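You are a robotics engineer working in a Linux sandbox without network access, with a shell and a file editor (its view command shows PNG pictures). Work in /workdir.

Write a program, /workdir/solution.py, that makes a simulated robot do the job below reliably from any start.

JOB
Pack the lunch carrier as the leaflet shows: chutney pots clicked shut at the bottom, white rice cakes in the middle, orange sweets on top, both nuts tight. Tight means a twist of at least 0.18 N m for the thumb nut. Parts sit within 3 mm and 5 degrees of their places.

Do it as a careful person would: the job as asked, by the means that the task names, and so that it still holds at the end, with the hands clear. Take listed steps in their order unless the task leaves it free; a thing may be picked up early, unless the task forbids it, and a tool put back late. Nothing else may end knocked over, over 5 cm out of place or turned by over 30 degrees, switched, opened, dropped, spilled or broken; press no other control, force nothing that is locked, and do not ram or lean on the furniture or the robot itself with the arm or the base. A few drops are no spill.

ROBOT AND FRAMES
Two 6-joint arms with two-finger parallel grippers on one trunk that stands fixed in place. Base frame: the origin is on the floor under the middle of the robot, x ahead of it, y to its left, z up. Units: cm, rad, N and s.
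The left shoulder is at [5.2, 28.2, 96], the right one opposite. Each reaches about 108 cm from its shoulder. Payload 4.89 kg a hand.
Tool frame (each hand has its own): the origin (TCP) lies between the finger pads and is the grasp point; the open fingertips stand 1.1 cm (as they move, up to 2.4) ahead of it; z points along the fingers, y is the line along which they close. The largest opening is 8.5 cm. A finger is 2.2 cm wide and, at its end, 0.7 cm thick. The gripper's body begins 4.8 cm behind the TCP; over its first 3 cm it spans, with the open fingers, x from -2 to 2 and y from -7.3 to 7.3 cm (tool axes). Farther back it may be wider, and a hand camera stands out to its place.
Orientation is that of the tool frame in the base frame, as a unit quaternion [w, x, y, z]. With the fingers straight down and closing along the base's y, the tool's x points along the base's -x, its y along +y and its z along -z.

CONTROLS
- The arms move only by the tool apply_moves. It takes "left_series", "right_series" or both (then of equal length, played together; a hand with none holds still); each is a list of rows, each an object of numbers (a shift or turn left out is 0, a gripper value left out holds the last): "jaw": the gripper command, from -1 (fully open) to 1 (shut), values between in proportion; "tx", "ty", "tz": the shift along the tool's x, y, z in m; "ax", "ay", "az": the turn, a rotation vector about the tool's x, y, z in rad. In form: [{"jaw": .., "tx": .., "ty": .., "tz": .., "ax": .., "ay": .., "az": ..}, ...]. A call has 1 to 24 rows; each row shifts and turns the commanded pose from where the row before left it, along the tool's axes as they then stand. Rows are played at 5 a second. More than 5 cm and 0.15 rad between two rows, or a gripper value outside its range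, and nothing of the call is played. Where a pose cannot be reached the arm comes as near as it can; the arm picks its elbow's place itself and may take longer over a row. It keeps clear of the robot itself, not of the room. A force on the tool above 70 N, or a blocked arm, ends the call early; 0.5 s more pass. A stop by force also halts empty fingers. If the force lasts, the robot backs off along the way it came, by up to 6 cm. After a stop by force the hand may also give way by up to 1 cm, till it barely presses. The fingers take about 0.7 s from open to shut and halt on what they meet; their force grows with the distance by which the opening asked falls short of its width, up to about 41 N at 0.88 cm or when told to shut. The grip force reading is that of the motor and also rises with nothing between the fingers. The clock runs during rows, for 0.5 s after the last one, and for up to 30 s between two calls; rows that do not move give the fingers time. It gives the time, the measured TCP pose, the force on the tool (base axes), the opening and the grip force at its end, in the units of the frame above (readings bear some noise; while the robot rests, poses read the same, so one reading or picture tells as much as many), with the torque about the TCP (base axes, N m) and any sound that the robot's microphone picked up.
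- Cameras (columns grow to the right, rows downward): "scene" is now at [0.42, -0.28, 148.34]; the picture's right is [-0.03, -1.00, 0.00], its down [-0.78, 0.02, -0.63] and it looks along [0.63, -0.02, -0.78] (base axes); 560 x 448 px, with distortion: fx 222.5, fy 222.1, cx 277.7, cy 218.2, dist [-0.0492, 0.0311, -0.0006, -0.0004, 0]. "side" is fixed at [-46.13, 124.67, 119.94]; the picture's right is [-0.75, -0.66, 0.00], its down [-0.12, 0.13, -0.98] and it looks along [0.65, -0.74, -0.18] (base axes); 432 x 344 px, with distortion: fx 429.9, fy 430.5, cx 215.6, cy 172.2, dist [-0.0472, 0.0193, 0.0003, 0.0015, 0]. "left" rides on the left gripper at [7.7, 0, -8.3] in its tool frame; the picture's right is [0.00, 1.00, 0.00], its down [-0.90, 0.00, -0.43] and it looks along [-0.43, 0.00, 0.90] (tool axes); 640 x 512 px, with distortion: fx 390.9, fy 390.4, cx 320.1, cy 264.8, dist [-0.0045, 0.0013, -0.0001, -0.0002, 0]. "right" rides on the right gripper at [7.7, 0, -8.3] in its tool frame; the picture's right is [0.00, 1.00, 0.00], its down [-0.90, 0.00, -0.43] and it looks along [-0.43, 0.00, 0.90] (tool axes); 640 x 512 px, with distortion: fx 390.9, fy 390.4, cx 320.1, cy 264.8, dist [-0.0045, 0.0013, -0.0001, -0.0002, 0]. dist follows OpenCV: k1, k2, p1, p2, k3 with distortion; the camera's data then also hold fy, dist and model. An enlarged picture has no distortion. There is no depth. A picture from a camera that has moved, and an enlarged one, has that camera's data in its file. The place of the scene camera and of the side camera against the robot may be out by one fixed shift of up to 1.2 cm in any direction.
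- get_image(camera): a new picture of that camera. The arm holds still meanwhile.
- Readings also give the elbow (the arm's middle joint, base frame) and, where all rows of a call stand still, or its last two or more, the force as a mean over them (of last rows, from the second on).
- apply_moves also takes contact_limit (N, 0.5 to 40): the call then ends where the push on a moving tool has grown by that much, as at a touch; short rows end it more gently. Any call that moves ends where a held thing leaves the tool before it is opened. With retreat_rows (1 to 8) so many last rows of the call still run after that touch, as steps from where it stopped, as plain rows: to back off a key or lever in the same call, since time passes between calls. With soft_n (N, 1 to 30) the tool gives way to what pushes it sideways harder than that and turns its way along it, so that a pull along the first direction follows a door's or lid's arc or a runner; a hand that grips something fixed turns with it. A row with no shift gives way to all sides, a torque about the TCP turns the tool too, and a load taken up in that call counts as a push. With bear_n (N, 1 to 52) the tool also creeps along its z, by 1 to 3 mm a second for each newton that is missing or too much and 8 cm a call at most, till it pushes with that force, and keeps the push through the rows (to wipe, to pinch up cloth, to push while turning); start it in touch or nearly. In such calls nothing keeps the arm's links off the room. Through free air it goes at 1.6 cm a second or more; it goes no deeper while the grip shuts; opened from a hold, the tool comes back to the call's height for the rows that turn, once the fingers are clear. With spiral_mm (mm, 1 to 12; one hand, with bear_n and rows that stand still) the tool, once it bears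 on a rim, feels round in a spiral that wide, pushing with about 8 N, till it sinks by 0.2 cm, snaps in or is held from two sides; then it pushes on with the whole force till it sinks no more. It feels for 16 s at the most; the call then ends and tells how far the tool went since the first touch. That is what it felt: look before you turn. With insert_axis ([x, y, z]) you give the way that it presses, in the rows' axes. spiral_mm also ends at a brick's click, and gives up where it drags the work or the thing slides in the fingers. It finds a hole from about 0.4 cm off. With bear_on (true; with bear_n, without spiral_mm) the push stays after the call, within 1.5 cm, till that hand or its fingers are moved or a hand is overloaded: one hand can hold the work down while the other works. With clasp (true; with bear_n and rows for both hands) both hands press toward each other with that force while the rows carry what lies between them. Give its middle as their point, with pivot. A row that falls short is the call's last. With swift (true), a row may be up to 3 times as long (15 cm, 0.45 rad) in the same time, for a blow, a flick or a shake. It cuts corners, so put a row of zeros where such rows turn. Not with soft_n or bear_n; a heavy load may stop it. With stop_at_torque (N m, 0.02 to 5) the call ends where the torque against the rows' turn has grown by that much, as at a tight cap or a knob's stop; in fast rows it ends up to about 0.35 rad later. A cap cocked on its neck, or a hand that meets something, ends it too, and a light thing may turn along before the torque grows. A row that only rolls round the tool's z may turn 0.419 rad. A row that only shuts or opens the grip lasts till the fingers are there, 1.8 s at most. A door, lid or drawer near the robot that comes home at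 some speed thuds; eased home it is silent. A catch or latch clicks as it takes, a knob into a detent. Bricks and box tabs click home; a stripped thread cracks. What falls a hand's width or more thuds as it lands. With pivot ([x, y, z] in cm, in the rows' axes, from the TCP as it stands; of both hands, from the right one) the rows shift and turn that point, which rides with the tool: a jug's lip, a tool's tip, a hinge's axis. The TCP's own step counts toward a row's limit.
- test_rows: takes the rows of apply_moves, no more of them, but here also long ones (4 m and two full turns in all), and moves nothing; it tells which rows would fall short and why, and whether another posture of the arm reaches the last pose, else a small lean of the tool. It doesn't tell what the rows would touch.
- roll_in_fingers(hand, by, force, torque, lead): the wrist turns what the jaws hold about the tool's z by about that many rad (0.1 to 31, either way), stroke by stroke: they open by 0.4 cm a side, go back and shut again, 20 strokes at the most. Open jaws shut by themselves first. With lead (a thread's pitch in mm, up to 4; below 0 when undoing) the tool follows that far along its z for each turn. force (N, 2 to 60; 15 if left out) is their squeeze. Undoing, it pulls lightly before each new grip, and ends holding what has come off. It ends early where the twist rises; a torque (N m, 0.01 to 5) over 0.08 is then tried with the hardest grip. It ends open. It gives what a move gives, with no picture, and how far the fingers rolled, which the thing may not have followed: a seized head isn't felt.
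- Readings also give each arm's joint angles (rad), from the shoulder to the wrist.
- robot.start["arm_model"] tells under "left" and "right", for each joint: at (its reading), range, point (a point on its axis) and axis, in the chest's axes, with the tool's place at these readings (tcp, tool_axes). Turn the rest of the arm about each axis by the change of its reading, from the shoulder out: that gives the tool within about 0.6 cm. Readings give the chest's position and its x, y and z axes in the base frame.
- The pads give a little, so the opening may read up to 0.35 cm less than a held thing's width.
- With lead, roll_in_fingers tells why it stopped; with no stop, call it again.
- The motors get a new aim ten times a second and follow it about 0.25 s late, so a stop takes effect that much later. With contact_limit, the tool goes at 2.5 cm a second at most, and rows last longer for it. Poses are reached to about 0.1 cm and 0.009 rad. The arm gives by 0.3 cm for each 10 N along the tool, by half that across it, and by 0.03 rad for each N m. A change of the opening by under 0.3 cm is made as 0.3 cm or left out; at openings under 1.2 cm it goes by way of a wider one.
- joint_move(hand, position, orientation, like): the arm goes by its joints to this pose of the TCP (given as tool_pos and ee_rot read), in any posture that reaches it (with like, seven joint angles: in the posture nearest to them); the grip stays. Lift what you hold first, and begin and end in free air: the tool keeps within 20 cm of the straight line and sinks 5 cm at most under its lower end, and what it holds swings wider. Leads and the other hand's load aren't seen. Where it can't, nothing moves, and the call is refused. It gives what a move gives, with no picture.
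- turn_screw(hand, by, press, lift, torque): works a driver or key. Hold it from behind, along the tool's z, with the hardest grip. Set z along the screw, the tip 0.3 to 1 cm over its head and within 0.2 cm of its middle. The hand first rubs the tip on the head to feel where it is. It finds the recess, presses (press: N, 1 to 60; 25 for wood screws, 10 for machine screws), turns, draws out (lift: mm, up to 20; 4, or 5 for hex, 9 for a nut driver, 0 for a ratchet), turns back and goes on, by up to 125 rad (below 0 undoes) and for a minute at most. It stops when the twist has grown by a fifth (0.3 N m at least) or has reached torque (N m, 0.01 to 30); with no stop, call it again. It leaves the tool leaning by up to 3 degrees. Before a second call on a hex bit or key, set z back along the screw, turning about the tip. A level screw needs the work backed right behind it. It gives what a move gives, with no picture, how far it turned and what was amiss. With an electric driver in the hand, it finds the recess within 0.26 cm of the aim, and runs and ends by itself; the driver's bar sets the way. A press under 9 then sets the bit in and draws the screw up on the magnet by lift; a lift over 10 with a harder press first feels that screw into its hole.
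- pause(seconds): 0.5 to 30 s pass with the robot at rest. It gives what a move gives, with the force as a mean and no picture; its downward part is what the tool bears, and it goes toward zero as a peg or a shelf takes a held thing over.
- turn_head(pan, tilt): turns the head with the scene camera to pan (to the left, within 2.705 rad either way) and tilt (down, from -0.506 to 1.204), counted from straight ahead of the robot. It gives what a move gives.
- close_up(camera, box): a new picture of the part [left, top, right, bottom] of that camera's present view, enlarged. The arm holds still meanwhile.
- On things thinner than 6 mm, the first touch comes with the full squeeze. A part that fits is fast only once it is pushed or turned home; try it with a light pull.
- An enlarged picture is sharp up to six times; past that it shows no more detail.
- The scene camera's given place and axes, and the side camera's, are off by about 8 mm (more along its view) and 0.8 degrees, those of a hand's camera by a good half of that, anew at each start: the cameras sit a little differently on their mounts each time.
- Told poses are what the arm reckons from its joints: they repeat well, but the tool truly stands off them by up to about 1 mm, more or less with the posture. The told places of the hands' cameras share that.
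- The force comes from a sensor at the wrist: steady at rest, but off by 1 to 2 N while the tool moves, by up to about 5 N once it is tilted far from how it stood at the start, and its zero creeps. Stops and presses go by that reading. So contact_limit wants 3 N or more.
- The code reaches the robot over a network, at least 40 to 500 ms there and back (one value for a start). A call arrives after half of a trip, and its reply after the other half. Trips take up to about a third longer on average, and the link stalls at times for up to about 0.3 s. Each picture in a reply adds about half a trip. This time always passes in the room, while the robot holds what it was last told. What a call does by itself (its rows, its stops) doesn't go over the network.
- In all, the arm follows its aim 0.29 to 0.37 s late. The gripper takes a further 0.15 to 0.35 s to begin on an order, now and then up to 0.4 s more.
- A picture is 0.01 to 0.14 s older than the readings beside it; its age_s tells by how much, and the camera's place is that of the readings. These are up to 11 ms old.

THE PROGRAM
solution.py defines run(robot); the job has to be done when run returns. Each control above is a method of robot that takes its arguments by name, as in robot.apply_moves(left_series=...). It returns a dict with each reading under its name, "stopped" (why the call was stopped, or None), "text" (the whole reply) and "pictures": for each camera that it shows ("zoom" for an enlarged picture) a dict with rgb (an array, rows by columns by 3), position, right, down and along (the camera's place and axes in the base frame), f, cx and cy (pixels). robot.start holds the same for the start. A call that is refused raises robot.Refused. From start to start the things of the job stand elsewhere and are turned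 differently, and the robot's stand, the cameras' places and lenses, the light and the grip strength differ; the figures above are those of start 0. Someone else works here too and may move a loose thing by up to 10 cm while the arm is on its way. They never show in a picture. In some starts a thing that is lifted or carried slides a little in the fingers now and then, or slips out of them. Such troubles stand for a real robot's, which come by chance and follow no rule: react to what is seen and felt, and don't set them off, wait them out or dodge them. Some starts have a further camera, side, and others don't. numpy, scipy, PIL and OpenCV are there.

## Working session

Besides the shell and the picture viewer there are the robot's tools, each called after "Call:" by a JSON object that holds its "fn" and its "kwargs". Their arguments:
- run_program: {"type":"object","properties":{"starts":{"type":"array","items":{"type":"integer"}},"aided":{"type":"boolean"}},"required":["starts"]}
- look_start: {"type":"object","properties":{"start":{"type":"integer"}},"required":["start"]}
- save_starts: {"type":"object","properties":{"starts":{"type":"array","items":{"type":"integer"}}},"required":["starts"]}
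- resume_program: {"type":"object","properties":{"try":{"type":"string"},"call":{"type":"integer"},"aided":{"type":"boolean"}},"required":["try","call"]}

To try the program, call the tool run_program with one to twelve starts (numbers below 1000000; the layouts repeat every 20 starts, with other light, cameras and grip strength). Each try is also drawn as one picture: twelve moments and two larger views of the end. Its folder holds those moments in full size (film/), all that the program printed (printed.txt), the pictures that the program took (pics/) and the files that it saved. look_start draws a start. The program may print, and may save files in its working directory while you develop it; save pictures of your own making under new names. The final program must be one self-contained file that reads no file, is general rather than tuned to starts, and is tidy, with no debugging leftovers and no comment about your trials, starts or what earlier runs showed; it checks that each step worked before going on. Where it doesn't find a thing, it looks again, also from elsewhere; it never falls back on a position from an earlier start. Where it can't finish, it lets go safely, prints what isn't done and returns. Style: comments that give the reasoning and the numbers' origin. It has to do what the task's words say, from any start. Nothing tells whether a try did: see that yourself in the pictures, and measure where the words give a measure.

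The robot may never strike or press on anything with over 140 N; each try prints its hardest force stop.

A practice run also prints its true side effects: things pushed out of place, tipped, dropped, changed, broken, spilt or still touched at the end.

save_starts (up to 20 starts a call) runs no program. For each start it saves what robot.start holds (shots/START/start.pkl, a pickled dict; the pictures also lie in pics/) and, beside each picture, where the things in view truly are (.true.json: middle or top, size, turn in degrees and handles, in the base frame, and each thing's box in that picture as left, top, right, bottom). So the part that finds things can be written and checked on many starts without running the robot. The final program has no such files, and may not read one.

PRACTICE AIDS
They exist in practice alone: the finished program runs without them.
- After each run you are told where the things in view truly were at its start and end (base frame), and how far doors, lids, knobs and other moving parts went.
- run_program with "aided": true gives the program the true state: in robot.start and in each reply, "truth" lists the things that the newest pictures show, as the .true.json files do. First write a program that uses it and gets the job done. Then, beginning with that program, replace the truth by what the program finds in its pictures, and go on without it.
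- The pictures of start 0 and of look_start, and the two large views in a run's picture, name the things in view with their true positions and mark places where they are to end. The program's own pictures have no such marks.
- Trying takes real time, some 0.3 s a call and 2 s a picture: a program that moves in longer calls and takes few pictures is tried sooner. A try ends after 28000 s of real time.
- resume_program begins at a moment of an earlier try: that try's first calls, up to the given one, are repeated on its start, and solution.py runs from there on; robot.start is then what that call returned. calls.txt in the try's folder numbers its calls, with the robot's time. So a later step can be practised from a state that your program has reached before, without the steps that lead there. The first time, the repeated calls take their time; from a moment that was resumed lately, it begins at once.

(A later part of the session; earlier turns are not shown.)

```bash
cd /workdir && cat src/d_arm.py src/e_plan.py
```

```text
# ---------------------------------------------------------------- one arm

OPEN = 8.5
# Link lengths, from the arm model: TCP to wrist, wrist link, the wrist's sideways offset
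# from the plane of the arm, upper arm and forearm.
TO_WRIST, WRIST_LINK, WRIST_OFFSET, UPPER_ARM, FOREARM = 24.2, 10.0, 13.4, 42.5, 39.2


class Arm:
    """Turns goals in the base frame into rows. Rows count from the commanded pose, not from
    the measured one, so that is kept track of here, as aim."""

    def __init__(self, robot, side):
        self.robot, self.side, self.reply = robot, side, robot.start
        self.base = np.add(robot.start["arm_model"][side]["point"][0], robot.start["chest position"])
        self.aim = self.pose
        self.camera = Camera()
        self.held, self.held_at = None, None    # the part in the fingers and its pose in the tool frame
        self.grip, self.taken_from = None, None     # how and where it was picked up
        self.parked, self.pressing = False, False
        self.heard = ""

    def read(self, name):
        return self.reply[f"{self.side}_{name}"]

    @property
    def pose(self):
        w, x, y, z = self.read("ee_rot")
        return pose(self.read("tool_pos"), Rotation.from_quat([x, y, z, w]).as_rotvec())

    @property
    def width(self):
        return self.read("grip_width")

    @property
    def force(self):
        return np.array(self.read("ft_force"))

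    @property
    def holding(self):
        """Empty fingers read up to 0.2 N, unless they are shut on each other."""
        return self.read("gripper_force") > 0.5 and abs(self.width - self.grip.width) < self.grip.spread

    def bearing(self, T):
        """The direction, seen from above, in which the arm points for these tool poses."""
        x, y, _ = np.moveaxis(T[..., :3, 3] - TO_WRIST * T[..., :3, 2] - self.base, -1, 0)
        return np.arctan2(y, x) + np.sign(self.base[1]) * np.arcsin(np.minimum(WRIST_OFFSET / np.hypot(x, y), 1))

    def posture(self, T, tool_spheres):
        """For many tool poses: the reach that is left (negative if none), the last joint's angle,
        and the spheres of the hand, the wrist and the forearm's outer half."""
        bearing = self.bearing(T)
        ahead = np.column_stack([np.cos(bearing), np.sin(bearing), 0 * bearing])
        left = np.cross((0, 0, 1), ahead)
        link = np.cross(T[:, :3, 2], left)
        link /= np.linalg.norm(link, axis=1, keepdims=True)
        wrist = T[:, :3, 3] - TO_WRIST * T[:, :3, 2]
        knee = wrist - WRIST_LINK * link
        end = knee + np.sign(self.base[1]) * WRIST_OFFSET * left
        out, up = ((end - self.base) * ahead).sum(1), end[:, 2] - self.base[2]
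        stretch = np.hypot(out, up)
        slope = np.arctan2(up, out) - np.arccos(np.clip(
            (stretch ** 2 + FOREARM ** 2 - UPPER_ARM ** 2) / (2 * stretch * FOREARM), -1, 1))
        forearm = np.cos(slope)[:, None] * ahead + np.outer(np.sin(slope), (0, 0, 1))
        roll = np.arctan2((link * T[:, :3, 1]).sum(1), -(link * T[:, :3, 0]).sum(1))
        links = [np.linspace(a, b, 4, axis=1) for a, b in
                 ((wrist + 2 * link, knee), (knee + 0.15 * (knee - end), end), (end, end - 20 * forearm))]
        middles = np.concatenate([tool_spheres[:, :3] @ T[:, :3, :3].transpose(0, 2, 1) + T[:, None, :3, 3], *links], 1)
        # The last joint stops at 3.05 rad.
        spare = np.where((stretch > 30) & (np.abs(roll) < 2.9), UPPER_ARM + FOREARM - stretch, -1)
        return spare, roll, middles, np.r_[tool_spheres[:, 3], np.full(12, 4.6)]

    def bulk(self, tool, tool_spheres):
        """The room that it takes up at this tool pose, as an obstacle for the other arm."""
        _, _, middles, radii = self.posture(tool[None], tool_spheres)
        return Part(Kind("arm", [block(z + r, r, at=(x, y), bottom=z - r) for (x, y, z), r in zip(middles[0], radii)]), pose())

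    def line(self, A, B, step=4.0):
        """Poses from A to B, no further apart than a row may be. The hand turns the way round
        that keeps the last joint off its end stop."""
        ends = []
        for T in (A, B):
            yaw = self.bearing(T) + wrap(heading(T @ FINGERS_DOWN) - self.bearing(T))
            ends.append(np.r_[T[:3, 3], yaw, turn_of(level((0, 0, 0), -yaw) @ T @ FINGERS_DOWN)])
        change = ends[1] - ends[0]
        # The arm stops 0.3 s late and gives 33 N per cm; at 1.2 cm a row downwards, meeting
        # something unforeseen adds at most 60 N to the 70 N at which it stops.
        count = int(max(np.linalg.norm(change[:3]) / step, -change[2] / 1.2, np.linalg.norm(change[3:]) / 0.135)) + 1
        return [level(q[:3], q[3]) @ pose(turn=q[4:]) @ FINGERS_DOWN for q in np.linspace(*ends, count + 1)[1:]]

    def take_reply(self, reply):
        self.reply = reply
        self.heard += str(reply.get("heard", ""))
        if self.held:
            self.held.T = self.pose @ self.held_at
        return reply["stopped"] or ("out of reach" if "out of reach" in reply["text"] else None)

    def play(self, rows, **options):
        return self.take_reply(self.robot.apply_moves(**{f"{self.side}_series": rows}, **options))

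    def move(self, *goals, step=4.0, feel=None):
        """Straight lines through the goals. With feel it ends at a push of that many newtons,
        and tells whether it did; any other stop is trouble."""
        path = [self.aim]
        for goal in goals:
            path += self.line(path[-1], goal, step)
        path.append(path[-1])   # a still row lets the arm catch up before a picture or reading
        rows = [dict(zip(("tx", "ty", "tz", "ax", "ay", "az"), map(float, np.r_[T[:3, 3] / 100, turn_of(T)])))
                for T in (inv(A) @ B for A, B in zip(path, path[1:]))]
        for chunk in (rows[k:k + 24] for k in range(0, len(rows), 24)):
            stopped = self.play(chunk, **({"contact_limit": feel} if feel and len(chunk) > 1 else {}))
            if not stopped:
                continue
            reached = np.argmin([np.abs(T - self.pose).sum() for T in path])
            if "as much as was asked" in stopped:
                # The aim stays on the line, as far along as the tool got.
                way = unit(path[-1][:3, 3] - path[0][:3, 3])
                self.aim = pose(way * ((self.pose - path[reached])[:3, 3] @ way)) @ path[reached]
                return True
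            self.aim = self.pose
            if "left the tool" not in stopped or not self.held:
                raise Trouble(stopped)
            if not self.holding:
                raise Trouble(f"the {self.held.kind.name} has slipped out")
            # Food is held so lightly that it is sometimes told lost while the fingers still have it.
            return self.move(*path[reached + 1:-1], step=step, feel=feel)
        self.aim = path[-1]
        return False

    def settle(self, goal, point=(0, 0, 0)):
        """Brings a point of the tool frame to where goal has it, making up for the millimetre
        by which the arm stops short of its aim."""
        self.move(goal, step=1.0)
        for _ in range(2):
            short = carry(goal, point) - carry(self.pose, point)
            if np.linalg.norm(short[:2]) > 0.035:
                self.move(pose(np.clip(0.8 * short, -0.3, 0.3)) @ self.aim)

    def sink(self, depth, feel, step=0.5):
        return self.move(raised(self.aim, -depth), step=step, feel=feel)

    def twist(self, angle, step=0.4, **limit):
        """Turns the hand about its own axis; tells whether a torque has stopped it."""
        count = int(abs(angle) / step) + 1
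        stopped = self.play([{"az": float(angle / count)}] * count, **limit)
        self.aim = self.pose if stopped else self.aim @ pose(turn=(0, 0, angle))
        if stopped and "torque" not in stopped:
            raise Trouble(stopped)
        return bool(stopped)

    def jaws(self, width, gently=False):
        """The fingers halt where a light thing gives way before them; then the order is repeated.
        At full speed they overshoot into a soft cake, so gently they end on their smallest steps."""
        for _ in range(4):
            steps = [width + more for more in (0.9, 0.6, 0.3) if gently and width + more < self.width - 0.3]
            if not self.play([{"jaw": float(1 - 2 * opening / OPEN)} for opening in (*steps, width)]):
                return
            self.aim = self.pose

    def look(self, scale=1.0):
        fingers = hand_spheres(self.width)
        fingers[:, :3] = carry(self.pose, fingers[:, :3])
        return View(self.robot.get_image(camera=self.side)["pictures"][self.side], self.camera, fingers, scale)


# ---------------------------------------------------------------- grasps and clear paths

class Grip:
    """Openings of the jaws: wide on the way down, asked to hold, the part's width (give or take spread),
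    and loose to let go inside the carrier. tip is the fingertips' height above the part's underside."""

    def __init__(self, wide, asked, width, loose, tip, y=0.0, yaws=(0.0, np.pi), spread=0.25):
        self.wide, self.asked, self.width, self.spread, self.loose = wide, asked, width, spread, loose
        self.tip, self.y, self.yaws = tip, y, yaws

    def tool(self, yaw, lean):
        """The tool's pose in the part's frame. A leaning finger (2.2 wide) dips one corner, so
        it is raised by that much and grips nearer to that corner."""
        aside = np.clip(2 * lean, -0.6, 0.6)
        height = self.tip + (1.1 - abs(aside)) * np.sin(abs(lean))
        return hand_pose((0, self.y, height), yaw, lean) @ pose((-aside, 0, -fingertip(self.width)))


class Pinch(Grip):
    """A grip for a fallen part: across the y of any of the places, which are poses in the
    part's frame, with the hand coming from any side."""

    def __init__(self, wide, asked, width, places, **options):
        super().__init__(wide, asked, width, wide, 0, **options)
        self.places = np.array(places)

    def tools(self):
        turns = [pose(turn=(0, lean, 0)) @ pose((aside, 0, 0.4 - fingertip(self.width)))
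                 for lean in ROUND for aside in (-0.6, 0, 0.6)]
        return (self.places[:, None] @ np.array(turns)).reshape(-1, 4, 4)


def all_round(*heights, y=0.0):
    return [level((0, 0, z), yaw) @ pose((0, y, 0)) for z in heights for yaw in ROUND]


def either_way(*points, yaw=0.0):
    return [level(point, yaw + turn) for point in points for turn in (0, np.pi)]


ROUND = np.radians(np.arange(0, 360, 10))
GRIPS = {
    TIN: Grip(2.5, 0.0, 0.43, 1.6, 2.1, y=6.05),        # by the wall, half way between the eyelets
    LID: Grip(3.5, 0.0, 1.55, 3.0, 1.25, yaws=ROUND),   # by the knob
    HANDLE: Grip(3.0, 0.0, 1.3, 2.6, 3.3),              # by the bar
    POT: Grip(5.4, 3.7, 4.0, 4.7, 1.0, yaws=[0]),
    CAP: Grip(5.8, 4.3, 4.6, 5.3, 0.3, yaws=[0]),
    NUT: Grip(4.0, 2.0, 2.6, 3.4, 0.9, yaws=[0]),
    # Food dents from 7 N on: these openings press it with about 2 N.
    CAKE: Grip(6.0, 4.3, 4.35, 5.4, 0.55, yaws=[0]),
    SWEET: Grip(5.2, 4.03, 4.15, 4.8, 0.7, yaws=[0]),
}
PINCHES = {
    TIN: [Pinch(2.2, 0.0, 0.43, [T @ turn for T in all_round(2.7, y=6.05) for turn in either_way((0, 0, 0))]),
          Pinch(3.4, 0.0, 2.0, either_way(*[(x, 0, 3.6) for x in RODS]))],                  # by an eyelet
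    LID: [Pinch(3.0, 0.0, 1.55, all_round(1.7, 2.0)), Pinch(3.4, 0.0, 2.0, either_way(*[(x, 0, 0.6) for x in RODS]))],
    # End to end, the fingers stop at 7.4 on the handle's posts, or at 8.2 on the ends of its bar.
    HANDLE: [Pinch(OPEN, 0.0, 7.8, either_way(*[(0, y, 3.0) for y in (-0.4, 0, 0.4)], yaw=np.pi / 2), spread=0.6),
             Pinch(2.6, 0.0, 1.3, [pose((0, 0, 4.45), (roll, 0, 0)) for roll in ROUND])],
    POT: [Pinch(4.8, 3.7, 4.0, all_round(0.9, 1.8))],
    CAP: [Pinch(5.4, 4.3, 4.6, all_round(0.45, 0.75))],
    # A nut that has rolled against something is taken end to end, off its axis.
    NUT: [Pinch(3.6, 2.0, 2.6, all_round(1.0, 1.4)),
          Pinch(2.7, 1.3, 1.9, [T @ pose(turn=(roll, 0, 0)) for T in all_round(0.95, y=0.6)[::6] for roll in ROUND[9::18]])],
    CAKE: [Pinch(5.5, 4.3, 4.35, all_round(1.0, 1.4))],
    SWEET: [Pinch(5.0, 4.03, 4.15, all_round(1.2))],
}


def alike(kind, T):
    """The poses in which a part of this kind looks the same as at T."""
    return [T @ level((0, 0, 0), yaw) for yaw in (np.arange(0, 6, kind.period) if kind.period else ROUND)]


def withdrawn(tools, distance):
    """Tool poses moved as nearly upwards as can be without moving along the line of closing."""
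    moved, closing = np.array(tools), tools[..., :3, 1]
    moved[..., :3, 3] += distance * unit((0, 0, 1) - closing * closing[..., 2:])
    return moved


def gaps(middles, radii, obstacles, within=3.0):
    """For each obstacle and each set of spheres, the room between them, counted up to within."""
    room = np.full((len(obstacles), *middles.shape[:2]), within)
    for gap, obstacle in zip(room, obstacles):
        off = np.abs(middles - obstacle.T[:3, 3]) - radii[:, None] - within
        near = (np.maximum(off[..., 0], off[..., 1]) < obstacle.kind.radius) & (off[..., 2] < obstacle.kind.height)
        gap[near] = obstacle.distance(middles[near]) - np.broadcast_to(radii, near.shape)[near]
    return np.minimum(room.min(2), within)


def awkwardness(arm, poses, width, obstacles, margin=0.1):
    """A cost for each tool pose that grows as things come close; infinite if it cannot be taken."""
    spare, roll, middles, radii = arm.posture(poses, hand_spheres(width))
    cost, within = np.full(len(poses), np.inf), spare > 1
    room = gaps(middles[within], radii, obstacles)
    cost[within] = np.where(room > margin, 0.5 / np.maximum(room, margin) - 0.5 / 3, np.inf).sum(0)
    return cost + 0.03 * roll ** 2 + 0.2 * np.maximum(5 - spare, 0)


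def plan_transfer(arms, part, goals, obstacles, leans):
    """The least awkward way to take the part to one of the goals: (cost, arm, the part's pose,
    the tool's pose in the part's frame, goal). Nothing on the table overhangs, so a hand that
    has room at a grasp also has room straight above it."""
    grip, starts = GRIPS[part.kind], alike(part.kind, part.T)
    others = [other for other in obstacles if other is not part]
    best = (np.inf, None, None, None, None)
    for lean, arm in itertools.product(sorted(leans, key=abs), arms):
        price = 4 * abs(lean)
        if price > best[0] or not goals:
            break
        grasps = np.array([grip.tool(yaw, lean) for yaw in grip.yaws])
        costs = []
        for places, width, rise in ((starts, grip.wide, 6), (goals, grip.loose, 17 if part.kind is TIN else 8)):
            poses = (np.array(places)[:, None] @ grasps).reshape(-1, 4, 4)
            cost = awkwardness(arm, poses, width, others)
            cost[arm.posture(raised(poses, rise), np.zeros((0, 4)))[0] < 1] = np.inf
            costs.append(cost.reshape(len(places), len(grasps)))
        total = price + costs[0].min(0) + costs[1].min(0)
        k = total.argmin()
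        if total[k] < best[0]:
            best = (total[k], arm, starts[costs[0][:, k].argmin()], grasps[k], goals[costs[1][:, k].argmin()])
    return best


def plan_rescue(arms, part, spots, obstacles):
    """The way to lift a fallen part and set it on one of the spots as nearly upright as the hand
    can: (cost, arm, grip, the tool's pose in the part's frame, goal). The hand leans by up to
    65 degrees each way, so a part that is upside down is let go on its edge, to fall upright."""
    starts, steepest = [], np.radians(65)
    others = [other for other in obstacles if other is not part]
    for arm, grip in itertools.product(arms, PINCHES[part.kind]):
        grasps = grip.tools()
        tools = part.T @ grasps
        usable = (-tools[:, 2, 2] > np.cos(steepest)) & (np.abs(tools[:, 2, 1]) < 0.6)
        grasps, tools = grasps[usable], tools[usable]
        cost = sum(awkwardness(arm, withdrawn(tools, up), grip.wide, obstacles, 0.03) for up in (0, 1.5, 3, 5)) / 8
        cost[np.isinf(awkwardness(arm, tools, grip.width, others, 0.03))] = np.inf
        slant = np.arccos(np.clip(-grasps[:, 2, 2], -1, 1))     # of the hand, were the part upright
        cost += 2 * (1 + tools[:, 2, 2]) + slant ** 2 + 20 * np.maximum(slant - steepest, 0)
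        starts += [(cost[k], arm, grip, grasps[k], slant[k]) for k in np.argsort(cost)[:12] if np.isfinite(cost[k])]
    best = (np.inf, None, None, None, None)
    for (cost, arm, grip, grasp, slant), lean in itertools.product(starts, np.radians((65, 55, 40, 20, 0))):
        left_over = max(slant - lean, 0)
        cost += 20 * (left_over - max(slant - steepest, 0))
        if cost < best[0] and spots:
            tipped = pose(turn=left_over * unit(np.cross(grasp[:3, 2], (0, 0, -1))))
            tipped = raised(tipped, -lowest_point(part.kind, tipped[2, :3]))
            goals = np.array([level(spot[:3, 3], yaw) @ tipped for spot in spots for yaw in ROUND[::2]])
            total = cost + awkwardness(arm, goals @ grasp, grip.wide, others) / 2
            total += awkwardness(arm, raised(goals @ grasp, 6), grip.wide, others) / 2
            bulk = part.kind.bulk @ goals[:, :3, :3].transpose(0, 2, 1) + goals[:, None, :3, 3] + (0, 0, 0.8)
            total[gaps(bulk, np.zeros(bulk.shape[1]), others).min(0) < 0.5] = np.inf
            if total.min() < best[0]:
                best = (total.min(), arm, grip, grasp, goals[total.argmin()])
    return best


def plan_hold(helper, point, arm, tool, obstacles):
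    """The pose at which the lower corner of the helper's shut fingertips rests on point, leaning away
    from the other arm's hand, which turns at tool: (cost, pose)."""
    hand = hand_spheres(GRIPS[NUT].wide)
    swept = Kind("turning hand", [block(r - z, np.hypot(x, y) + r, bottom=-r - z) for x, y, z, r in hand])
    others = [other for other in obstacles if other.kind not in (HANDLE, NUT, FRAME)]
    others += [Part(swept, level(tool[:3, 3])), arm.bulk(tool, hand[:0])]
    x, y, _ = tool[:3, 3] - point
    poses = np.array([hand_pose(point, np.arctan2(y, x) + yaw, lean) @ pose((-1.1, 0, -fingertip(0)), (0, 0, roll))
                      for yaw in np.radians((-30, -15, 0, 15, 30)) for lean in np.radians((20, 35, 45, 55))
                      for roll in (0, np.pi)])
    cost = awkwardness(helper, poses, 0, others, margin=1.0) + awkwardness(helper, raised(poses, 3), 0, obstacles)
    return cost.min(), poses[cost.argmin()]


def plan_path(arm, goal, width, obstacles, hubs):
    """Waypoints for the shortest way up, across and down that keeps clear; where there is none,
    the hand goes by way of one of the hubs, places in free air where it can turn."""
    spheres = hand_spheres(width)
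    if arm.held:
        spheres = np.vstack([spheres, np.insert(carry(arm.held_at, arm.held.kind.bulk), 3, 0.55, axis=1)])
    obstacles = [other for other in obstacles if other is not arm.held]

    def clear(poses, margin):
        spare, _, middles, radii = arm.posture(np.array(poses), spheres)
        return (spare > min(margin, 0.4)) & (gaps(middles, radii, obstacles, abs(margin)).min(0) >= margin)

    # Where a stop has left the hand nearer to something than planned, it may leave as near.
    for margin, detour in itertools.product((1.5, 0.7, 0.25, -0.5), ((), *hubs[:, None])):
        ends = [[raised(T, up) for up in (0, 2, 4, 6, 9, 12, 16, 20, 25)] for T in (arm.aim, goal)]
        ends = [list(itertools.compress(poses, clear(poses, margin))) for poses in ends]
        for up, over in sorted(itertools.product(*ends), key=lambda pair: pair[0][2, 3] + pair[1][2, 3]):
            way = [up, *(pose(hub - T[:3, 3]) @ T for hub in detour for T in (up, over)), over]
            if clear([T for A, B in zip(way, way[1:]) for T in arm.line(A, B, max(margin, 0.7))], margin).all():
                return way + [goal]
    raise Trouble(f"no clear way for the {arm.side} arm")
```

```bash
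cd /workdir && cat src/c_vision.py src/c_vsearch.py
```

```text
# ---------------------------------------------------------------- pictures

def ramp(value, zero, one):
    return np.clip((value - zero) / (one - zero), 0, 1)


class Camera:
    def __init__(self):
        self.mount = np.eye(4)      # how it truly sits, against what is told
        self.table_tint = None      # log(R/G) and log(B/G) of the table top, as it sees them


class View:
    """A picture with its geometry. For a hand's camera, fingers holds the gripper's spheres."""

    def __init__(self, picture, camera, fingers=(), scale=1.0):
        self.camera, self.fingers = camera, fingers
        self.told = pose(picture["position"], Rotation.from_matrix(
            np.column_stack([picture["right"], picture["down"], picture["along"]])).as_rotvec())
        self.focal = scale * np.array([picture["f"], picture.get("fy", picture["f"])])
        self.centre = scale * np.array([picture["cx"], picture["cy"]]) - 0.5    # told from the pixel's corner
        self.bend = picture.get("dist", (0, 0))[:2]
        self.rgb = cv2.resize(picture["rgb"], None, fx=scale, fy=scale, interpolation=cv2.INTER_AREA)
        # Edges are sought in brightness and two colour differences; these weigh more, as shadows lack them.
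        mix = np.float32([[1 / 3, -1.5, -0.75], [1 / 3, 0, 1.5], [1 / 3, 1.5, -0.75]])
        self.detail = 120 * np.log(cv2.GaussianBlur(self.rgb.astype(np.float32), (0, 0), 0.7) + 30) @ mix
        self.mask_fingers()

    def mask_fingers(self):
        self.free = np.zeros(self.rgb.shape[:2], np.uint8)
        self.free[4:-4, 4:-4] = 1
        for *middle, radius in self.fingers:
            seen = carry(inv(self.T), middle)
            if radius < 1 and seen[2] > 3:
                size = self.focal[0] * (radius + 0.1) * np.linalg.norm(seen) / seen[2] ** 2
                cv2.circle(self.free, np.int32(self.project(middle)).tolist(), int(size), 0, -1)

    @property
    def T(self):
        return self.told @ self.camera.mount

    def project(self, points):
        seen = carry(inv(self.T), points)
        flat = np.clip(seen[..., :2] / np.maximum(seen[..., 2:], 0.01), -9, 9)
        r2 = np.minimum((flat ** 2).sum(-1, keepdims=True), 3)
        return flat * (1 + self.bend[0] * r2 + self.bend[1] * r2 ** 2) * self.focal + self.centre

    @staticmethod
    def sample(image, pixels, how=cv2.INTER_LINEAR):
        return cv2.remap(image, pixels.astype(np.float32), None, how)

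    def index(self, pixels):
        """Rows and columns; what lies outside the picture is moved to its border, which is not free."""
        return tuple(np.clip(pixels[..., 1 - k] + 0.5, 0, self.free.shape[k] - 1).astype(int) for k in (0, 1))

    def shows(self, pixels):
        return self.free[self.index(pixels)] > 0

    def tint(self):
        logs = np.log(cv2.GaussianBlur(self.rgb.astype(np.float32), (0, 0), 1.2) + 3)
        return logs[..., ::2] - logs[..., 1:2]

    def likeness(self, colour):
        """How well each pixel has this colour, 0 to 1. Tints count from the blue table's, which
        takes out the camera's colour cast; a neutral grey is then about 0.2 redder."""
        red, blue = np.moveaxis(self.tint() - self.camera.table_tint, -1, 0)
        light = cv2.blur(self.rgb.mean(2, dtype=np.float32), (3, 3))
        bare = (np.hypot(red, blue) < 0.12) & (self.free > 0)
        light /= np.median(light[bare] if bare.sum() > 500 else light)
        grey = ramp(red, 0.06, 0.16) * ramp(red, 0.6, 0.45) * ramp(blue, -0.7, -0.5)
        return {"grey": lambda: grey,
                "white": lambda: grey * ramp(light, 1.0, 1.4),
                "black": lambda: grey * ramp(light, 1.5, 1.1),
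                "red": lambda: ramp(red, 0.5, 0.8) * ramp(blue, -0.7, -0.5),
                "orange": lambda: ramp(red, 0.3, 0.5) * ramp(blue, -0.45, -0.65),
                "chutney": lambda: ramp(red, 0.2, 0.1) * ramp(blue, -0.35, -0.65),
                "not blue": lambda: ramp(blue, -0.1, -0.25)}[colour]()


def mosaic(views, grid, layer):
    """Mean of layer(view) over the views that show each point of the grid, and where any does."""
    total, count = 0, 0
    for view in views:
        pixels = view.project(grid)
        shown = view.shows(pixels)
        total, count = total + view.sample(layer(view), pixels) * shown, count + shown
    return (total / np.maximum(count, 1)).astype(np.float32), count > 0


def find_table(views, z):
    """The table top, as the rectangle round the largest blue area in front of the robot."""
    grid = plan_grid((85, 0), 65, z, 0.5)
    blue, shown = mosaic(views, grid, lambda view: view.tint() @ np.float32((-1, 1)))
    room, top = np.percentile(blue[shown], (30, 96))
    mask = cv2.morphologyEx(np.uint8(shown & (blue > (room + top) / 2)), cv2.MORPH_OPEN, np.ones((2, 2)))
    count, labels, stats, _ = cv2.connectedComponentsWithStats(cv2.dilate(mask, np.ones((7, 7))))
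    if count < 2 or top - room < 0.2:
        raise Trouble("no table in sight")
    points = grid[(labels == 1 + stats[1:, cv2.CC_STAT_AREA].argmax()) & (mask > 0)]
    middle, size, degrees = cv2.minAreaRect(np.float32(points[:, :2]))
    slab = block(0, half=np.divide(size, 2), bottom=-z)
    return Part(Kind("table", [slab]), level((*middle, z), np.radians(degrees)))


def learn_table_tint(views, table):
    """More than a third of the top lies bare, and that is the bluest of what is on it."""
    grid = plan_grid(table.T[:2, 3], table.kind.radius, table.T[2, 3], 0.5)
    on_top = table.distance(grid) < 0.01
    tints = np.vstack([view.sample(view.tint(), view.project(grid))[on_top & view.shows(view.project(grid))]
                       for view in views])
    blue = tints[:, 1] - tints[:, 0]
    return np.median(tints[blue > np.percentile(blue, 60)], axis=0)


def propose(kind, views, table, count):
    """Rough poses at which the kind's colour fills its outline and ends there, best first."""
    cell = 0.4 if kind.radius > 3 else 0.25
    grid = plan_grid(table.T[:2, 3], table.kind.radius + 2, table.T[2, 3] + kind.patch_z, cell)
    off_table = table.beside(grid) > (0 if kind.radius > 3 else 3.5)    # a small thing may stand on the very edge
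    likeness, _ = mosaic(views, grid, lambda view: view.likeness(kind.colour))
    inside, around = likeness * ~off_table, np.maximum(likeness, off_table)     # the floor speaks against a thing
    stencil = plan_grid((0, 0), kind.radius + 1, 0, cell)
    yaws = np.arange(0, max(kind.period, 1e-3), 0.7 / kind.radius)
    best, best_yaw = np.zeros(likeness.shape), np.zeros(likeness.shape)
    for yaw in yaws:
        outside = depth_outside(kind.patch, carry(level((0, 0, 0), -yaw), stencil)[..., :2])
        inner, outer = (outside < 0) & (outside > -1.5), (outside > 0) & (outside < 1)
        score = cv2.filter2D(inside, -1, inner / inner.sum()) - cv2.filter2D(around, -1, outer / outer.sum())
        best_yaw[score > best] = yaw
        best = np.maximum(best, score)
    best[table.beside(grid) > 1.5] = 0
    found = []
    while len(found) < count and best.max() > 0.15:
        at = np.unravel_index(best.argmax(), best.shape)
        found.append((best[at], level((*grid[at][:2], table.T[2, 3]), best_yaw[at])))
        best[np.linalg.norm(grid - grid[at], axis=2) < min(kind.radius, 4)] = 0
    return found


SIGHT = np.arange(0.5, 24, 0.5)     # steps along a line of sight


def edges_towards(part, eye):
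    """The edge points that the part turns towards an eye, and the piece of edge that each stands
    for; all in the part's frame."""
    lines = list(part.look.lines if eye[2] > part.kind.height / 2 else part.look.under)
    axes = np.linalg.svd([eye])[2]
    for body in part.look.bodies:
        seen = (body - eye) @ axes.T
        flat = seen[:, 1:] / seen[:, :1]
        order = cv2.convexHull(np.float32(1000 * flat), returnPoints=False).ravel()
        order = np.r_[order, order[0]]
        way = np.r_[0, np.cumsum(np.linalg.norm(np.diff(flat[order], axis=0), axis=1))]
        even = np.linspace(0, way[-1], 33 if part.kind.period else 81)
        lines.append(np.column_stack([np.interp(even, way, axis) for axis in body[order].T]))
    points = np.vstack([line[1:-1] for line in lines])
    pieces = np.vstack([line[2:] - line[:-2] for line in lines]) / 2
    if part.kind.period != np.pi:   # only the steel parts' blocks are exact enough to hide their own edges
        return points, pieces
    rays = points[:, None] + unit(eye - points)[:, None] * SIGHT[:24, None]
    shown = (depth_outside(part.kind.blocks, rays) > np.minimum(0.15 * SIGHT[:24] - 0.15, 0.15)).all(1)
    return points[shown], pieces[shown]


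def unhidden(placed, view, others):
    """Which of these points none of the others hides from the view."""
    shown = view.shows(view.project(placed))
    rays = placed[:, None] + unit(view.T[:3, 3] - placed)[:, None] * SIGHT[:, None]
    for other in others:
        near = shown & (np.linalg.norm(rays - other.middle, axis=2).min(1) < other.kind.radius + other.kind.height / 2)
        if near.any():
            shown[near] = other.distance(rays[near]).min(1) > 0.15
    return shown


def outline(part, view, others):
    """The part's edge points that the view shows, in the part's frame, with their pixels and
    the edges' normals in the picture."""
    points, pieces = edges_towards(part, carry(inv(part.T), view.T[:3, 3]))
    shown = unhidden(carry(part.T, points), view, [other for other in others if other is not part])
    points, pieces = points[shown], pieces[shown]
    pixels = view.project(carry(part.T, points))
    return points, pixels, unit(view.project(carry(part.T, points + 0.01 * pieces)) - pixels)[:, ::-1] * (1, -1)


STEP = 0.25     # pixels between the samples across an edge


def edge_strength(view, pixels, normals, reach):
    """Change of colour per pixel across each edge point, at offsets within reach; the change
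    along the edge is taken off, so that grain and crossing edges count for little."""
    offsets = np.arange(-int(reach / STEP) - 2, int(reach / STEP) + 3) * STEP
    across = pixels[:, None] + offsets[:, None] * normals[:, None]
    left, middle, right = (view.sample(view.detail, across + side * normals[:, None, ::-1] * (1, -1), cv2.INTER_CUBIC)
                           for side in (-1, 0, 1))
    colour = (left + middle + right) / 3
    strength = np.linalg.norm(colour[:, 4:] - colour[:, :-4], axis=2)
    return offsets[2:-2], strength, np.linalg.norm(right - left, axis=2)[:, 2:-2] / 2


def nearest_edges(view, pixels, normals, reach):
    """Offset of the best edge within reach of each point, and whether there is one."""
    offsets, strength, along = edge_strength(view, pixels, normals, reach)
    inner = strength[:, 1:-1]
    peak = (inner >= strength[:, :-2]) & (inner > strength[:, 2:]) & (inner > 2.5 + 2 * along[:, 1:-1])
    at = (peak * np.sqrt(inner) / (1 + (offsets[1:-1] / reach) ** 2)).argmax(1) + 1
    before, here, after = (strength[np.arange(len(at)), at + k] for k in (-1, 0, 1))
    return offsets[at] + STEP * (after - before) / np.maximum(4 * here - 2 * before - 2 * after, 1e-3), peak.any(1)


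def sensitivity(part, view, points, normals):
    """Pixels that each point moves along its normal for a shift and turn of the part, and of
    the camera, each in its own frame."""
    between = inv(view.T) @ part.T
    seen = carry(between, points)
    slope = np.column_stack([normals, -(normals * seen[:, :2]).sum(1) / seen[:, 2]]) * view.focal[0] / seen[:, 2:]
    own = slope @ between[:3, :3]
    return np.hstack([own, np.cross(points, own)]), -np.hstack([slope, np.cross(seen, slope)])


def adjust(parts, views, freedom, reaches, others=(), cameras=()):
    """Robust least squares that draws the parts' edges onto those in the pictures. freedom is
    the spread expected of a part's shift and turn; the cameras named get their mounts fitted too."""
    spread = np.r_[np.tile(freedom, len(parts)), np.tile((0.5, 0.5, 0.5, 0.02, 0.02, 0.02), len(cameras))]
    total = np.zeros(len(spread))
    for reach in reaches:
        rows, misses = [np.zeros((0, len(spread)))], [np.zeros(0)]
        for (i, part), view in itertools.product(enumerate(parts), views):
            points, pixels, normals = outline(part, view, others)
            if len(points):
                offsets, found = nearest_edges(view, pixels, normals, reach)
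                row = np.zeros((found.sum(), len(spread) // 6, 6))
                row[:, i], of_camera = sensitivity(part, view, points[found], normals[found])
                if view.camera in cameras:
                    row[:, len(parts) + cameras.index(view.camera)] = of_camera
                rows.append(row.reshape(-1, len(spread)) * spread)
                misses.append(offsets[found])
        rows, misses, change = np.vstack(rows), np.concatenate(misses), np.zeros(len(spread))
        for _ in range(6):
            weighted = rows.T / (1 + (3 * (rows @ change - misses) / reach) ** 2)
            change = np.linalg.solve(weighted @ rows + np.eye(len(spread)), weighted @ misses - total)
        total += change
        twists = (change * spread).reshape(-1, 2, 3)
        for part, twist in zip(parts, twists):
            part.T = part.T @ pose(*twist)
        for camera, twist in zip(cameras, twists[len(parts):]):
            camera.mount = camera.mount @ pose(*twist)


def agreement(part, views, others=()):
    """The share of the part's visible edges that the pictures bear out."""
    hits = []
    for view in views:
        points, pixels, normals = outline(part, view, others)
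        if len(points):
            hits.extend(nearest_edges(view, pixels, normals, 1.5)[1])
    return np.sum(hits) / max(len(hits), 20)


def colour_share(part, view):
    """How much of the middle of the part has its kind's colour."""
    grid = carry(part.T, plan_grid((0, 0), 0.5 * part.kind.radius, part.kind.patch_z, 0.2))
    return view.sample(view.likeness(part.kind.colour), view.project(grid)).mean()


TRIALS = np.vstack([np.zeros(6), np.random.default_rng(0).uniform(-2, 2, (3000, 6))])


def locate(part, views, freedom, others=()):
    """Fits the part's pose within about twice freedom of the present one; gives the agreement.
    Least squares alone may settle on a neighbouring edge, so trial poses are scored first."""
    freedom, expected = np.array(freedom, float), part.T
    for scale in (1, 0.35):
        trials = TRIALS * freedom * scale
        score = -0.1 * ((TRIALS * scale * (freedom > 0)) ** 2).sum(1)
        for view in views:
            points, pixels, normals = outline(part, view, others)
            if len(points):
                moved = np.clip(sensitivity(part, view, points, normals)[0] @ trials.T, -60, 60)
                offsets, strength, along = edge_strength(view, pixels, normals, np.abs(moved).max() + 1)
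                merit = np.maximum(strength - along - 1, 0)
                slack = 2 * int(moved.std() / 6 / STEP) + 1
                merit = cv2.blur(cv2.dilate(merit / (merit + 4), np.ones((1, slack))), (slack, 1))
                score += np.take_along_axis(merit, np.rint((moved - offsets[0]) / STEP).astype(int), 1).sum(0)
        part.T = part.T @ pose(*trials[score.argmax()].reshape(2, 3))
    fits = []
    for part.T in (expected, part.T):
        adjust([part], views, freedom, (3, 2, 1.5), others)
        fits.append((agreement(part, views, others), part.T))
    agreed, part.T = max(fits, key=first)
    return agreed


# ---------------------------------------------------------------- finding a fallen part

def lowest_point(kind, ups):
    """How far up a part's lowest point is from its origin, for upward directions in its frame."""
    look = kind.fallen
    return (ups @ np.vstack(look.lines + look.under + look.bodies)[::3].T).min(-1)


def unexplained_edges(view, known):
    """For eight directions, each pixel's distance from the nearest edge of that direction that
    belongs to none of the known parts."""
    across, down = (cv2.Sobel(view.detail, cv2.CV_32F, *order) for order in ((1, 0), (0, 1)))
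    edges = cv2.Canny(np.int16(across), np.int16(down), 14, 28, L2gradient=True)
    for part in known:
        _, pixels, normals = outline(part, view, known)
        stretch = np.clip(np.linalg.norm(pixels - np.roll(pixels, 1, 0), axis=1, keepdims=True), 1, 12) / 2
        for pixel, along in zip(pixels, stretch * normals[:, ::-1] * (1, -1)):
            cv2.line(edges, *np.int32(np.rint([pixel - along, pixel + along])).tolist(), 0, 2)
    direction = np.angle(((across + 1j * down) ** 2).sum(2)) / 2 + np.pi / 2
    return np.array([cv2.distanceTransform(
        np.uint8((edges == 0) | (np.abs(wrap(direction - k * np.pi / 8, np.pi)) > 0.33)), cv2.DIST_L2, 3) for k in range(8)])


class Search:
    """Looks for a part that may lie any way up, on the table or on the known parts. Poses are drawn
    at random, and the best are varied by less and less."""

    def __init__(self, kind, views, known, table):
        self.kind, self.views, self.known, self.table = kind, views, known, table
        self.random = np.random.default_rng(0)
        self.edges = [unexplained_edges(view, known) for view in views]
        self.colours = [view.likeness(kind.colour) for view in views]
        self.middle = np.array([0, 0, kind.height / 2])
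        # The outline from each of many sides, as 64 points that each stand for an equal length.
        k = np.arange(300) + 0.5
        spiral = np.sqrt(k * (300 - k)) * np.exp(2.4j * k)      # the golden angle spreads them evenly
        self.sides = np.column_stack([spiral.real, spiral.imag, k - 150]) / 150
        outlines = []
        for side in self.sides:
            points, pieces = edges_towards(Part(kind, None, kind.fallen), self.middle + 32 * side)
            way = np.cumsum(np.linalg.norm(np.cross(pieces, side), axis=1))
            chosen = np.searchsorted(way, way[-1] * (0.618 * np.arange(64) % 1))
            outlines.append((points[chosen] - self.middle, unit(pieces[chosen]), way[-1] / (2 * np.pi * kind.radius)))
        self.points, self.tangents, self.lengths = map(np.array, zip(*outlines))
        self.bulk = self.random.choice(kind.bulk, 12) - self.middle

    def score(self, turns, middles, slack, count, hiding=False):
        """The length of outline that lies within slack of an edge, less a charge for all of it,
        plus the share of the bulk that has the right colour."""
        total, back = 0, turns.transpose(0, 2, 1)
        for view, edges, colour in zip(self.views, self.edges, self.colours):
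            to_eye = view.T[:3, 3] - middles
            side = (np.einsum("mij,mj->mi", back, to_eye) @ self.sides.T).argmax(1)
            points = self.points[side, :count] @ back + middles[:, None]
            pixels = view.project(points)
            ahead = view.project(points + 0.1 * self.tangents[side, :count] @ back) - pixels
            direction = np.rint(np.arctan2(ahead[..., 1], ahead[..., 0]) * 8 / np.pi).astype(int) % 8
            at = view.index(pixels)
            off = edges[(direction, *at)] * np.linalg.norm(to_eye, axis=1, keepdims=True) / view.focal[0]
            shown = unhidden(points.reshape(-1, 3), view, self.known).reshape(off.shape) if hiding else view.free[at]
            total += self.lengths[side] * (shown * (1 / (1 + (off / slack) ** 4) - 0.35)).mean(1)
            total += 0.3 * (colour * view.free)[view.index(view.project(0.8 * self.bulk @ back + middles[:, None]))].mean(1)
        return total / len(self.views) - in_leaflet(self.kind, middles, self.known)

    def supported(self, turns, middles):
        """The middles, moved to a height between lying on the table and lying on what is near."""
        top = np.zeros(len(middles))
        for other in self.known:
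            for piece in other.kind.blocks if other.kind is not LEAFLET else ():
                near = depth_outside([piece], carry(inv(other.T), middles)[:, :2]) < self.kind.radius
                top[near] = np.maximum(top[near], other.T[2, 3] + piece[6] - self.table.T[2, 3])
        ground = self.table.T[2, 3] + turns[:, 2] @ self.middle - lowest_point(self.kind, turns[:, 2])
        return np.column_stack([middles[:, :2], np.clip(middles[:, 2], ground, ground + top)]), ground, top

    def draw(self, near, spread, count, tipped):
        """Random poses. If not tipped they are upright, on the side or upside down."""
        tilts = self.random.random(count) if tipped else self.random.choice((0, 0.5, 1), count)
        sides = self.random.uniform(0, 2 * np.pi, count) * (self.random.random(count) < 0.5)
        turns = Rotation.from_euler("ZXZ", np.column_stack(
            [self.random.uniform(0, 2 * np.pi, count), np.pi * tilts, sides])).as_matrix()
        middles = near + self.random.normal(0, spread, (count, 3)) * self.random.choice((0.3, 0.6, 1, 2), (count, 1))
        middles, ground, top = self.supported(turns, middles)
        middles[:, 2] = ground + top * np.maximum(self.random.uniform(-0.3, 1, count), 0) ** 1.5
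        on_table = self.table.beside(middles) < 1.5
        return turns[on_table], middles[on_table]

    def best(self, turns, middles, scores, count):
        """The best poses, but only one of any that are much alike."""
        order = np.argsort(-scores)[:40 * count]
        cells = np.rint(np.hstack([middles[order] / 1.2, 2 * turns[order, :, 2]]))
        order = order[np.sort(np.unique(cells, axis=0, return_index=True)[1])[:count]]
        return turns[order], middles[order], scores[order]

    def candidates(self, near, spread, tipped):
        slack, batches, size = 0.3 + 0.05 * self.kind.radius, [], 4 if tipped else 2
        for _ in range(int(3 + 2 * spread)):
            turns, middles = self.draw(near, spread, 1800 * size, tipped)
            batches.append(self.best(turns, middles, self.score(turns, middles, slack, 24), 75 * size))
        turns, middles, _ = self.best(*map(np.concatenate, zip(*batches)), 150 * size)
        for slack, count in zip(np.geomspace(slack, 0.14, 7), (100, 60, 40, 25, 15, 8, 4)):
            copies = 2500 * size // len(turns)
            turns, middles = np.repeat(turns, copies, 0), np.repeat(middles, copies, 0)
            change = self.random.normal(0, slack, (len(turns), 6)) * self.random.uniform(0.2, 1.5, (len(turns), 1))
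            change[1::4, 5] *= 8        # the eyelets count for little, so their direction is found late
            if not tipped:              # then it turns only about the vertical or about its own axis
                change[:, 3:] = change[:, 5:] * np.where(change[:, 4:5] > 0, turns[:, 2], (0, 0, 1))
            change[::copies] = 0
            turns = turns @ Rotation.from_rotvec(1.5 * change[:, 3:] / self.kind.radius).as_matrix()
            middles = self.supported(turns, middles + change[:, :3])[0]
            turns, middles, _ = self.best(turns, middles, self.score(turns, middles, slack, 64), count * size)
        return [pose(middle, Rotation.from_matrix(turn).as_rotvec()) @ pose(-self.middle) for turn, middle in zip(turns, middles)]

    def find(self, near, spread):
        """The likeliest pose near a point, as (rating, part). Mirror images offer edges that are roughly
        right, so the rating also asks that the pictures bear the edges out to the pixel."""
        found = []
        for T in self.candidates(near, spread, False) + self.candidates(near, spread, True):
            part = Part(self.kind, T, self.kind.fallen)
            adjust([part], self.views, (0.2, 0.2, 0.2, 0.05, 0.05, 0.05 * (self.kind.period > 0)), (3, 2, 1.5), self.known)
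            score = self.score(part.T[None, :3, :3], part.middle[None], 0.14, 64, hiding=True)[0]
            found.append((score * agreement(part, self.views, self.known) ** 2, part))
        return max(found, key=first)
```

```bash
cd /workdir && cat dev/t_rod.py dev/fit.py dev/sub.py dev/build.sh; ls -t dev | head -8; ls -t tmp | head -8
```

```text
import sys; sys.path.insert(0,'dev')
from fit import *
ENDS=lambda d:[turned((0.3,ROD_TOP-d),(0.3,ROD_TOP-0.1),(0.205,ROD_TOP),x=x) for x in RODS]
L={'ring':FRAME.standing,'body':Look(FRAME.standing.lines,ENDS(1.5))}
runs=[d[5:] for d in sorted(glob.glob('runs/04[5-9]_*')+glob.glob('runs/05[078]_*')) if os.path.exists(d+'/fits.pkl')]
R=[]
for run in runs[int(sys.argv[1])::2]:
    F=fits(run)
    for f in F:
        if f['kind']!='frame' or f['by'] not in('put','inspect') or None in f['files']: continue
        p,V,O=setup(f); th=[o for o in O if o.kind in(TIN,LID,HANDLE) and apart(o.T,p.T)<1 and o.T[2,3]-p.T[2,3]<14]
        if not th: continue
        top=max(th,key=lambda o:o.T[2,3]); nuts=[o for o in O if o.kind is NUT and 13<o.T[2,3]-p.T[2,3]<15.5]
        if len(nuts)>1 or top.kind is not HANDLE and np.random.rand()>.25: continue
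        C=level((*top.T[:2,3],p.T[2,3]),heading(p.T)+wrap(heading(top.T)-heading(p.T),np.pi))
        tips=np.array([(x,0,ROD_TOP) for x in RODS]); vis=unhidden(carry(p.T,tips),V[0],O)
        rel=lambda T:(carry(inv(C)@T,tips)-tips)[vis][:,:2]
        r=dict(run=run,n=f['n'],by=f['by'],top=top.kind.name,h=round(top.T[2,3]-p.T[2,3]),nuts=len(nuts),vis=vis,old=(f['q'],rel(f['T'])),prior=rel(p.T),C=C)
        t=[t for t in V[0].truth or [] if t['name']=='carrier frame']
        if t: r['true']=rel(level((*t[0]['centre'][:2],p.T[2,3]),heading(p.T)+wrap(np.radians(t[0]['yaw'])-heading(p.T),np.pi)))
        for k,look in L.items():
            r[k]=[]
            for d in ((0,0),(.12,.12),(-.12,.12),(0,-.17)):
                q=Part(FRAME,C@pose((*d,0)),look); a=locate(q,V,FLAT/3,O); r[k].append((a,rel(q.T)))
        R.append(r)
pickle.dump(R,open('tmp/rod%s.pkl'%sys.argv[1],'wb'))
import sys,time; sys.path.insert(0,'dev')
from t_cal import *
KN={k.name:k for k in KINDS}
def fits(run):
    d='runs/'+run; F=pickle.load(open(d+'/fits.pkl','rb'))
    calls=[int(l.split()[0]) for l in open(d+'/calls.txt') if 'get_image' in l or 'close_up' in l]
    fs=[f for f in sorted(glob.glob(d+'/pics/*.png'),key=lambda f:int(os.path.basename(f).split('_')[0])) if '/000_' not in f]
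    m=dict(zip(calls[::-1],fs[::-1]))
    for f in F: f['files']=[m.get(int(v[0].split('_')[0])) for v in f['views']]; f['n']=int(f['views'][-1][0].split('_')[0]); f['run']=run
    return F
def setup(f,scale=None):
    V=[]
    for (n,mount,tint,fing,truth,*sc),file in zip(f['views'],f['files']):
        c=Camera(); c.mount,c.table_tint=mount,tint; v=View(pic(file),c,fing,*([scale] if scale else sc)); v.truth=truth; V.append(v)
    return Part(KN[f['kind']],f['T0'],getattr(KN[f['kind']],f.get('look','standing'))),V,[Part(KN[k],T) for k,T in f['others'] if k in KN]
def terr(part,truth):
    T=[t for t in truth or [] if t['name']==NAME.get(part.kind.name,part.kind.name)]
    if not T: return np.full(5,np.nan)
    c=carry(part.T,(0,0,part.kind.height/2)); t=min(T,key=lambda t:np.linalg.norm(t['centre']-c))
    return np.r_[c-t['centre'],np.degrees(wrap(heading(part.T)-np.radians(t['yaw']),np.pi)) if part.kind.period else 0,t['tilt']]
if __name__=='__main__':
    ims=[]; k=float(os.environ.get('K',1))
    for f in fits(sys.argv[1]):
        if str(f['n']) in sys.argv[2:] and len(f['views'])<4:
            p,V,O=setup(f); q=Part(p.kind,f['T'])
            for x in ((p,q) if not os.environ.get('AFTER') else (q,)):
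                im=draw(V[-1],[x],k,O); cv2.putText(im,'%d %s %s %.2f'%(f['n'],f['by'],f['kind'],agreement(x,V,O)),(5,20),0,.6,(255,255,0),2); ims.append(im)
    mont(ims,int(os.environ.get('C',2)))
def sub(f,a,b):
    f='/workdir/'+(f if '/' in f else 'src/'+f+'.py'); s=open(f).read(); assert s.count(a)==1,(f,a[:60],s.count(a)); open(f,'w').write(s.replace(a,b))
def cut(f,a,z,b):
    f='/workdir/'+(f if '/' in f else 'src/'+f+'.py'); s=open(f).read(); assert s.count(a)==1,(f,a[:60],s.count(a)); i=s.index(a); j=s.index(z,i+1) if z else len(s); open(f,'w').write(s[:i]+b+s[j:])
#!/bin/bash
cd /workdir; cat src/*.py > solution.py
if [ "$1" != final ]; then cat dev/log.py >> solution.py; [ -n "$1" ] && cat "$1" >> solution.py; fi
python3 -c "import solution"
t_rod.py
src_058
replay.py
final_056.py
x_food.py
x_cake.py
grips.py
final_051.py
m.png
lib.py
t6.py
t5.py
t4.py
rod0.pkl
rod1.pkl
t3.py
```

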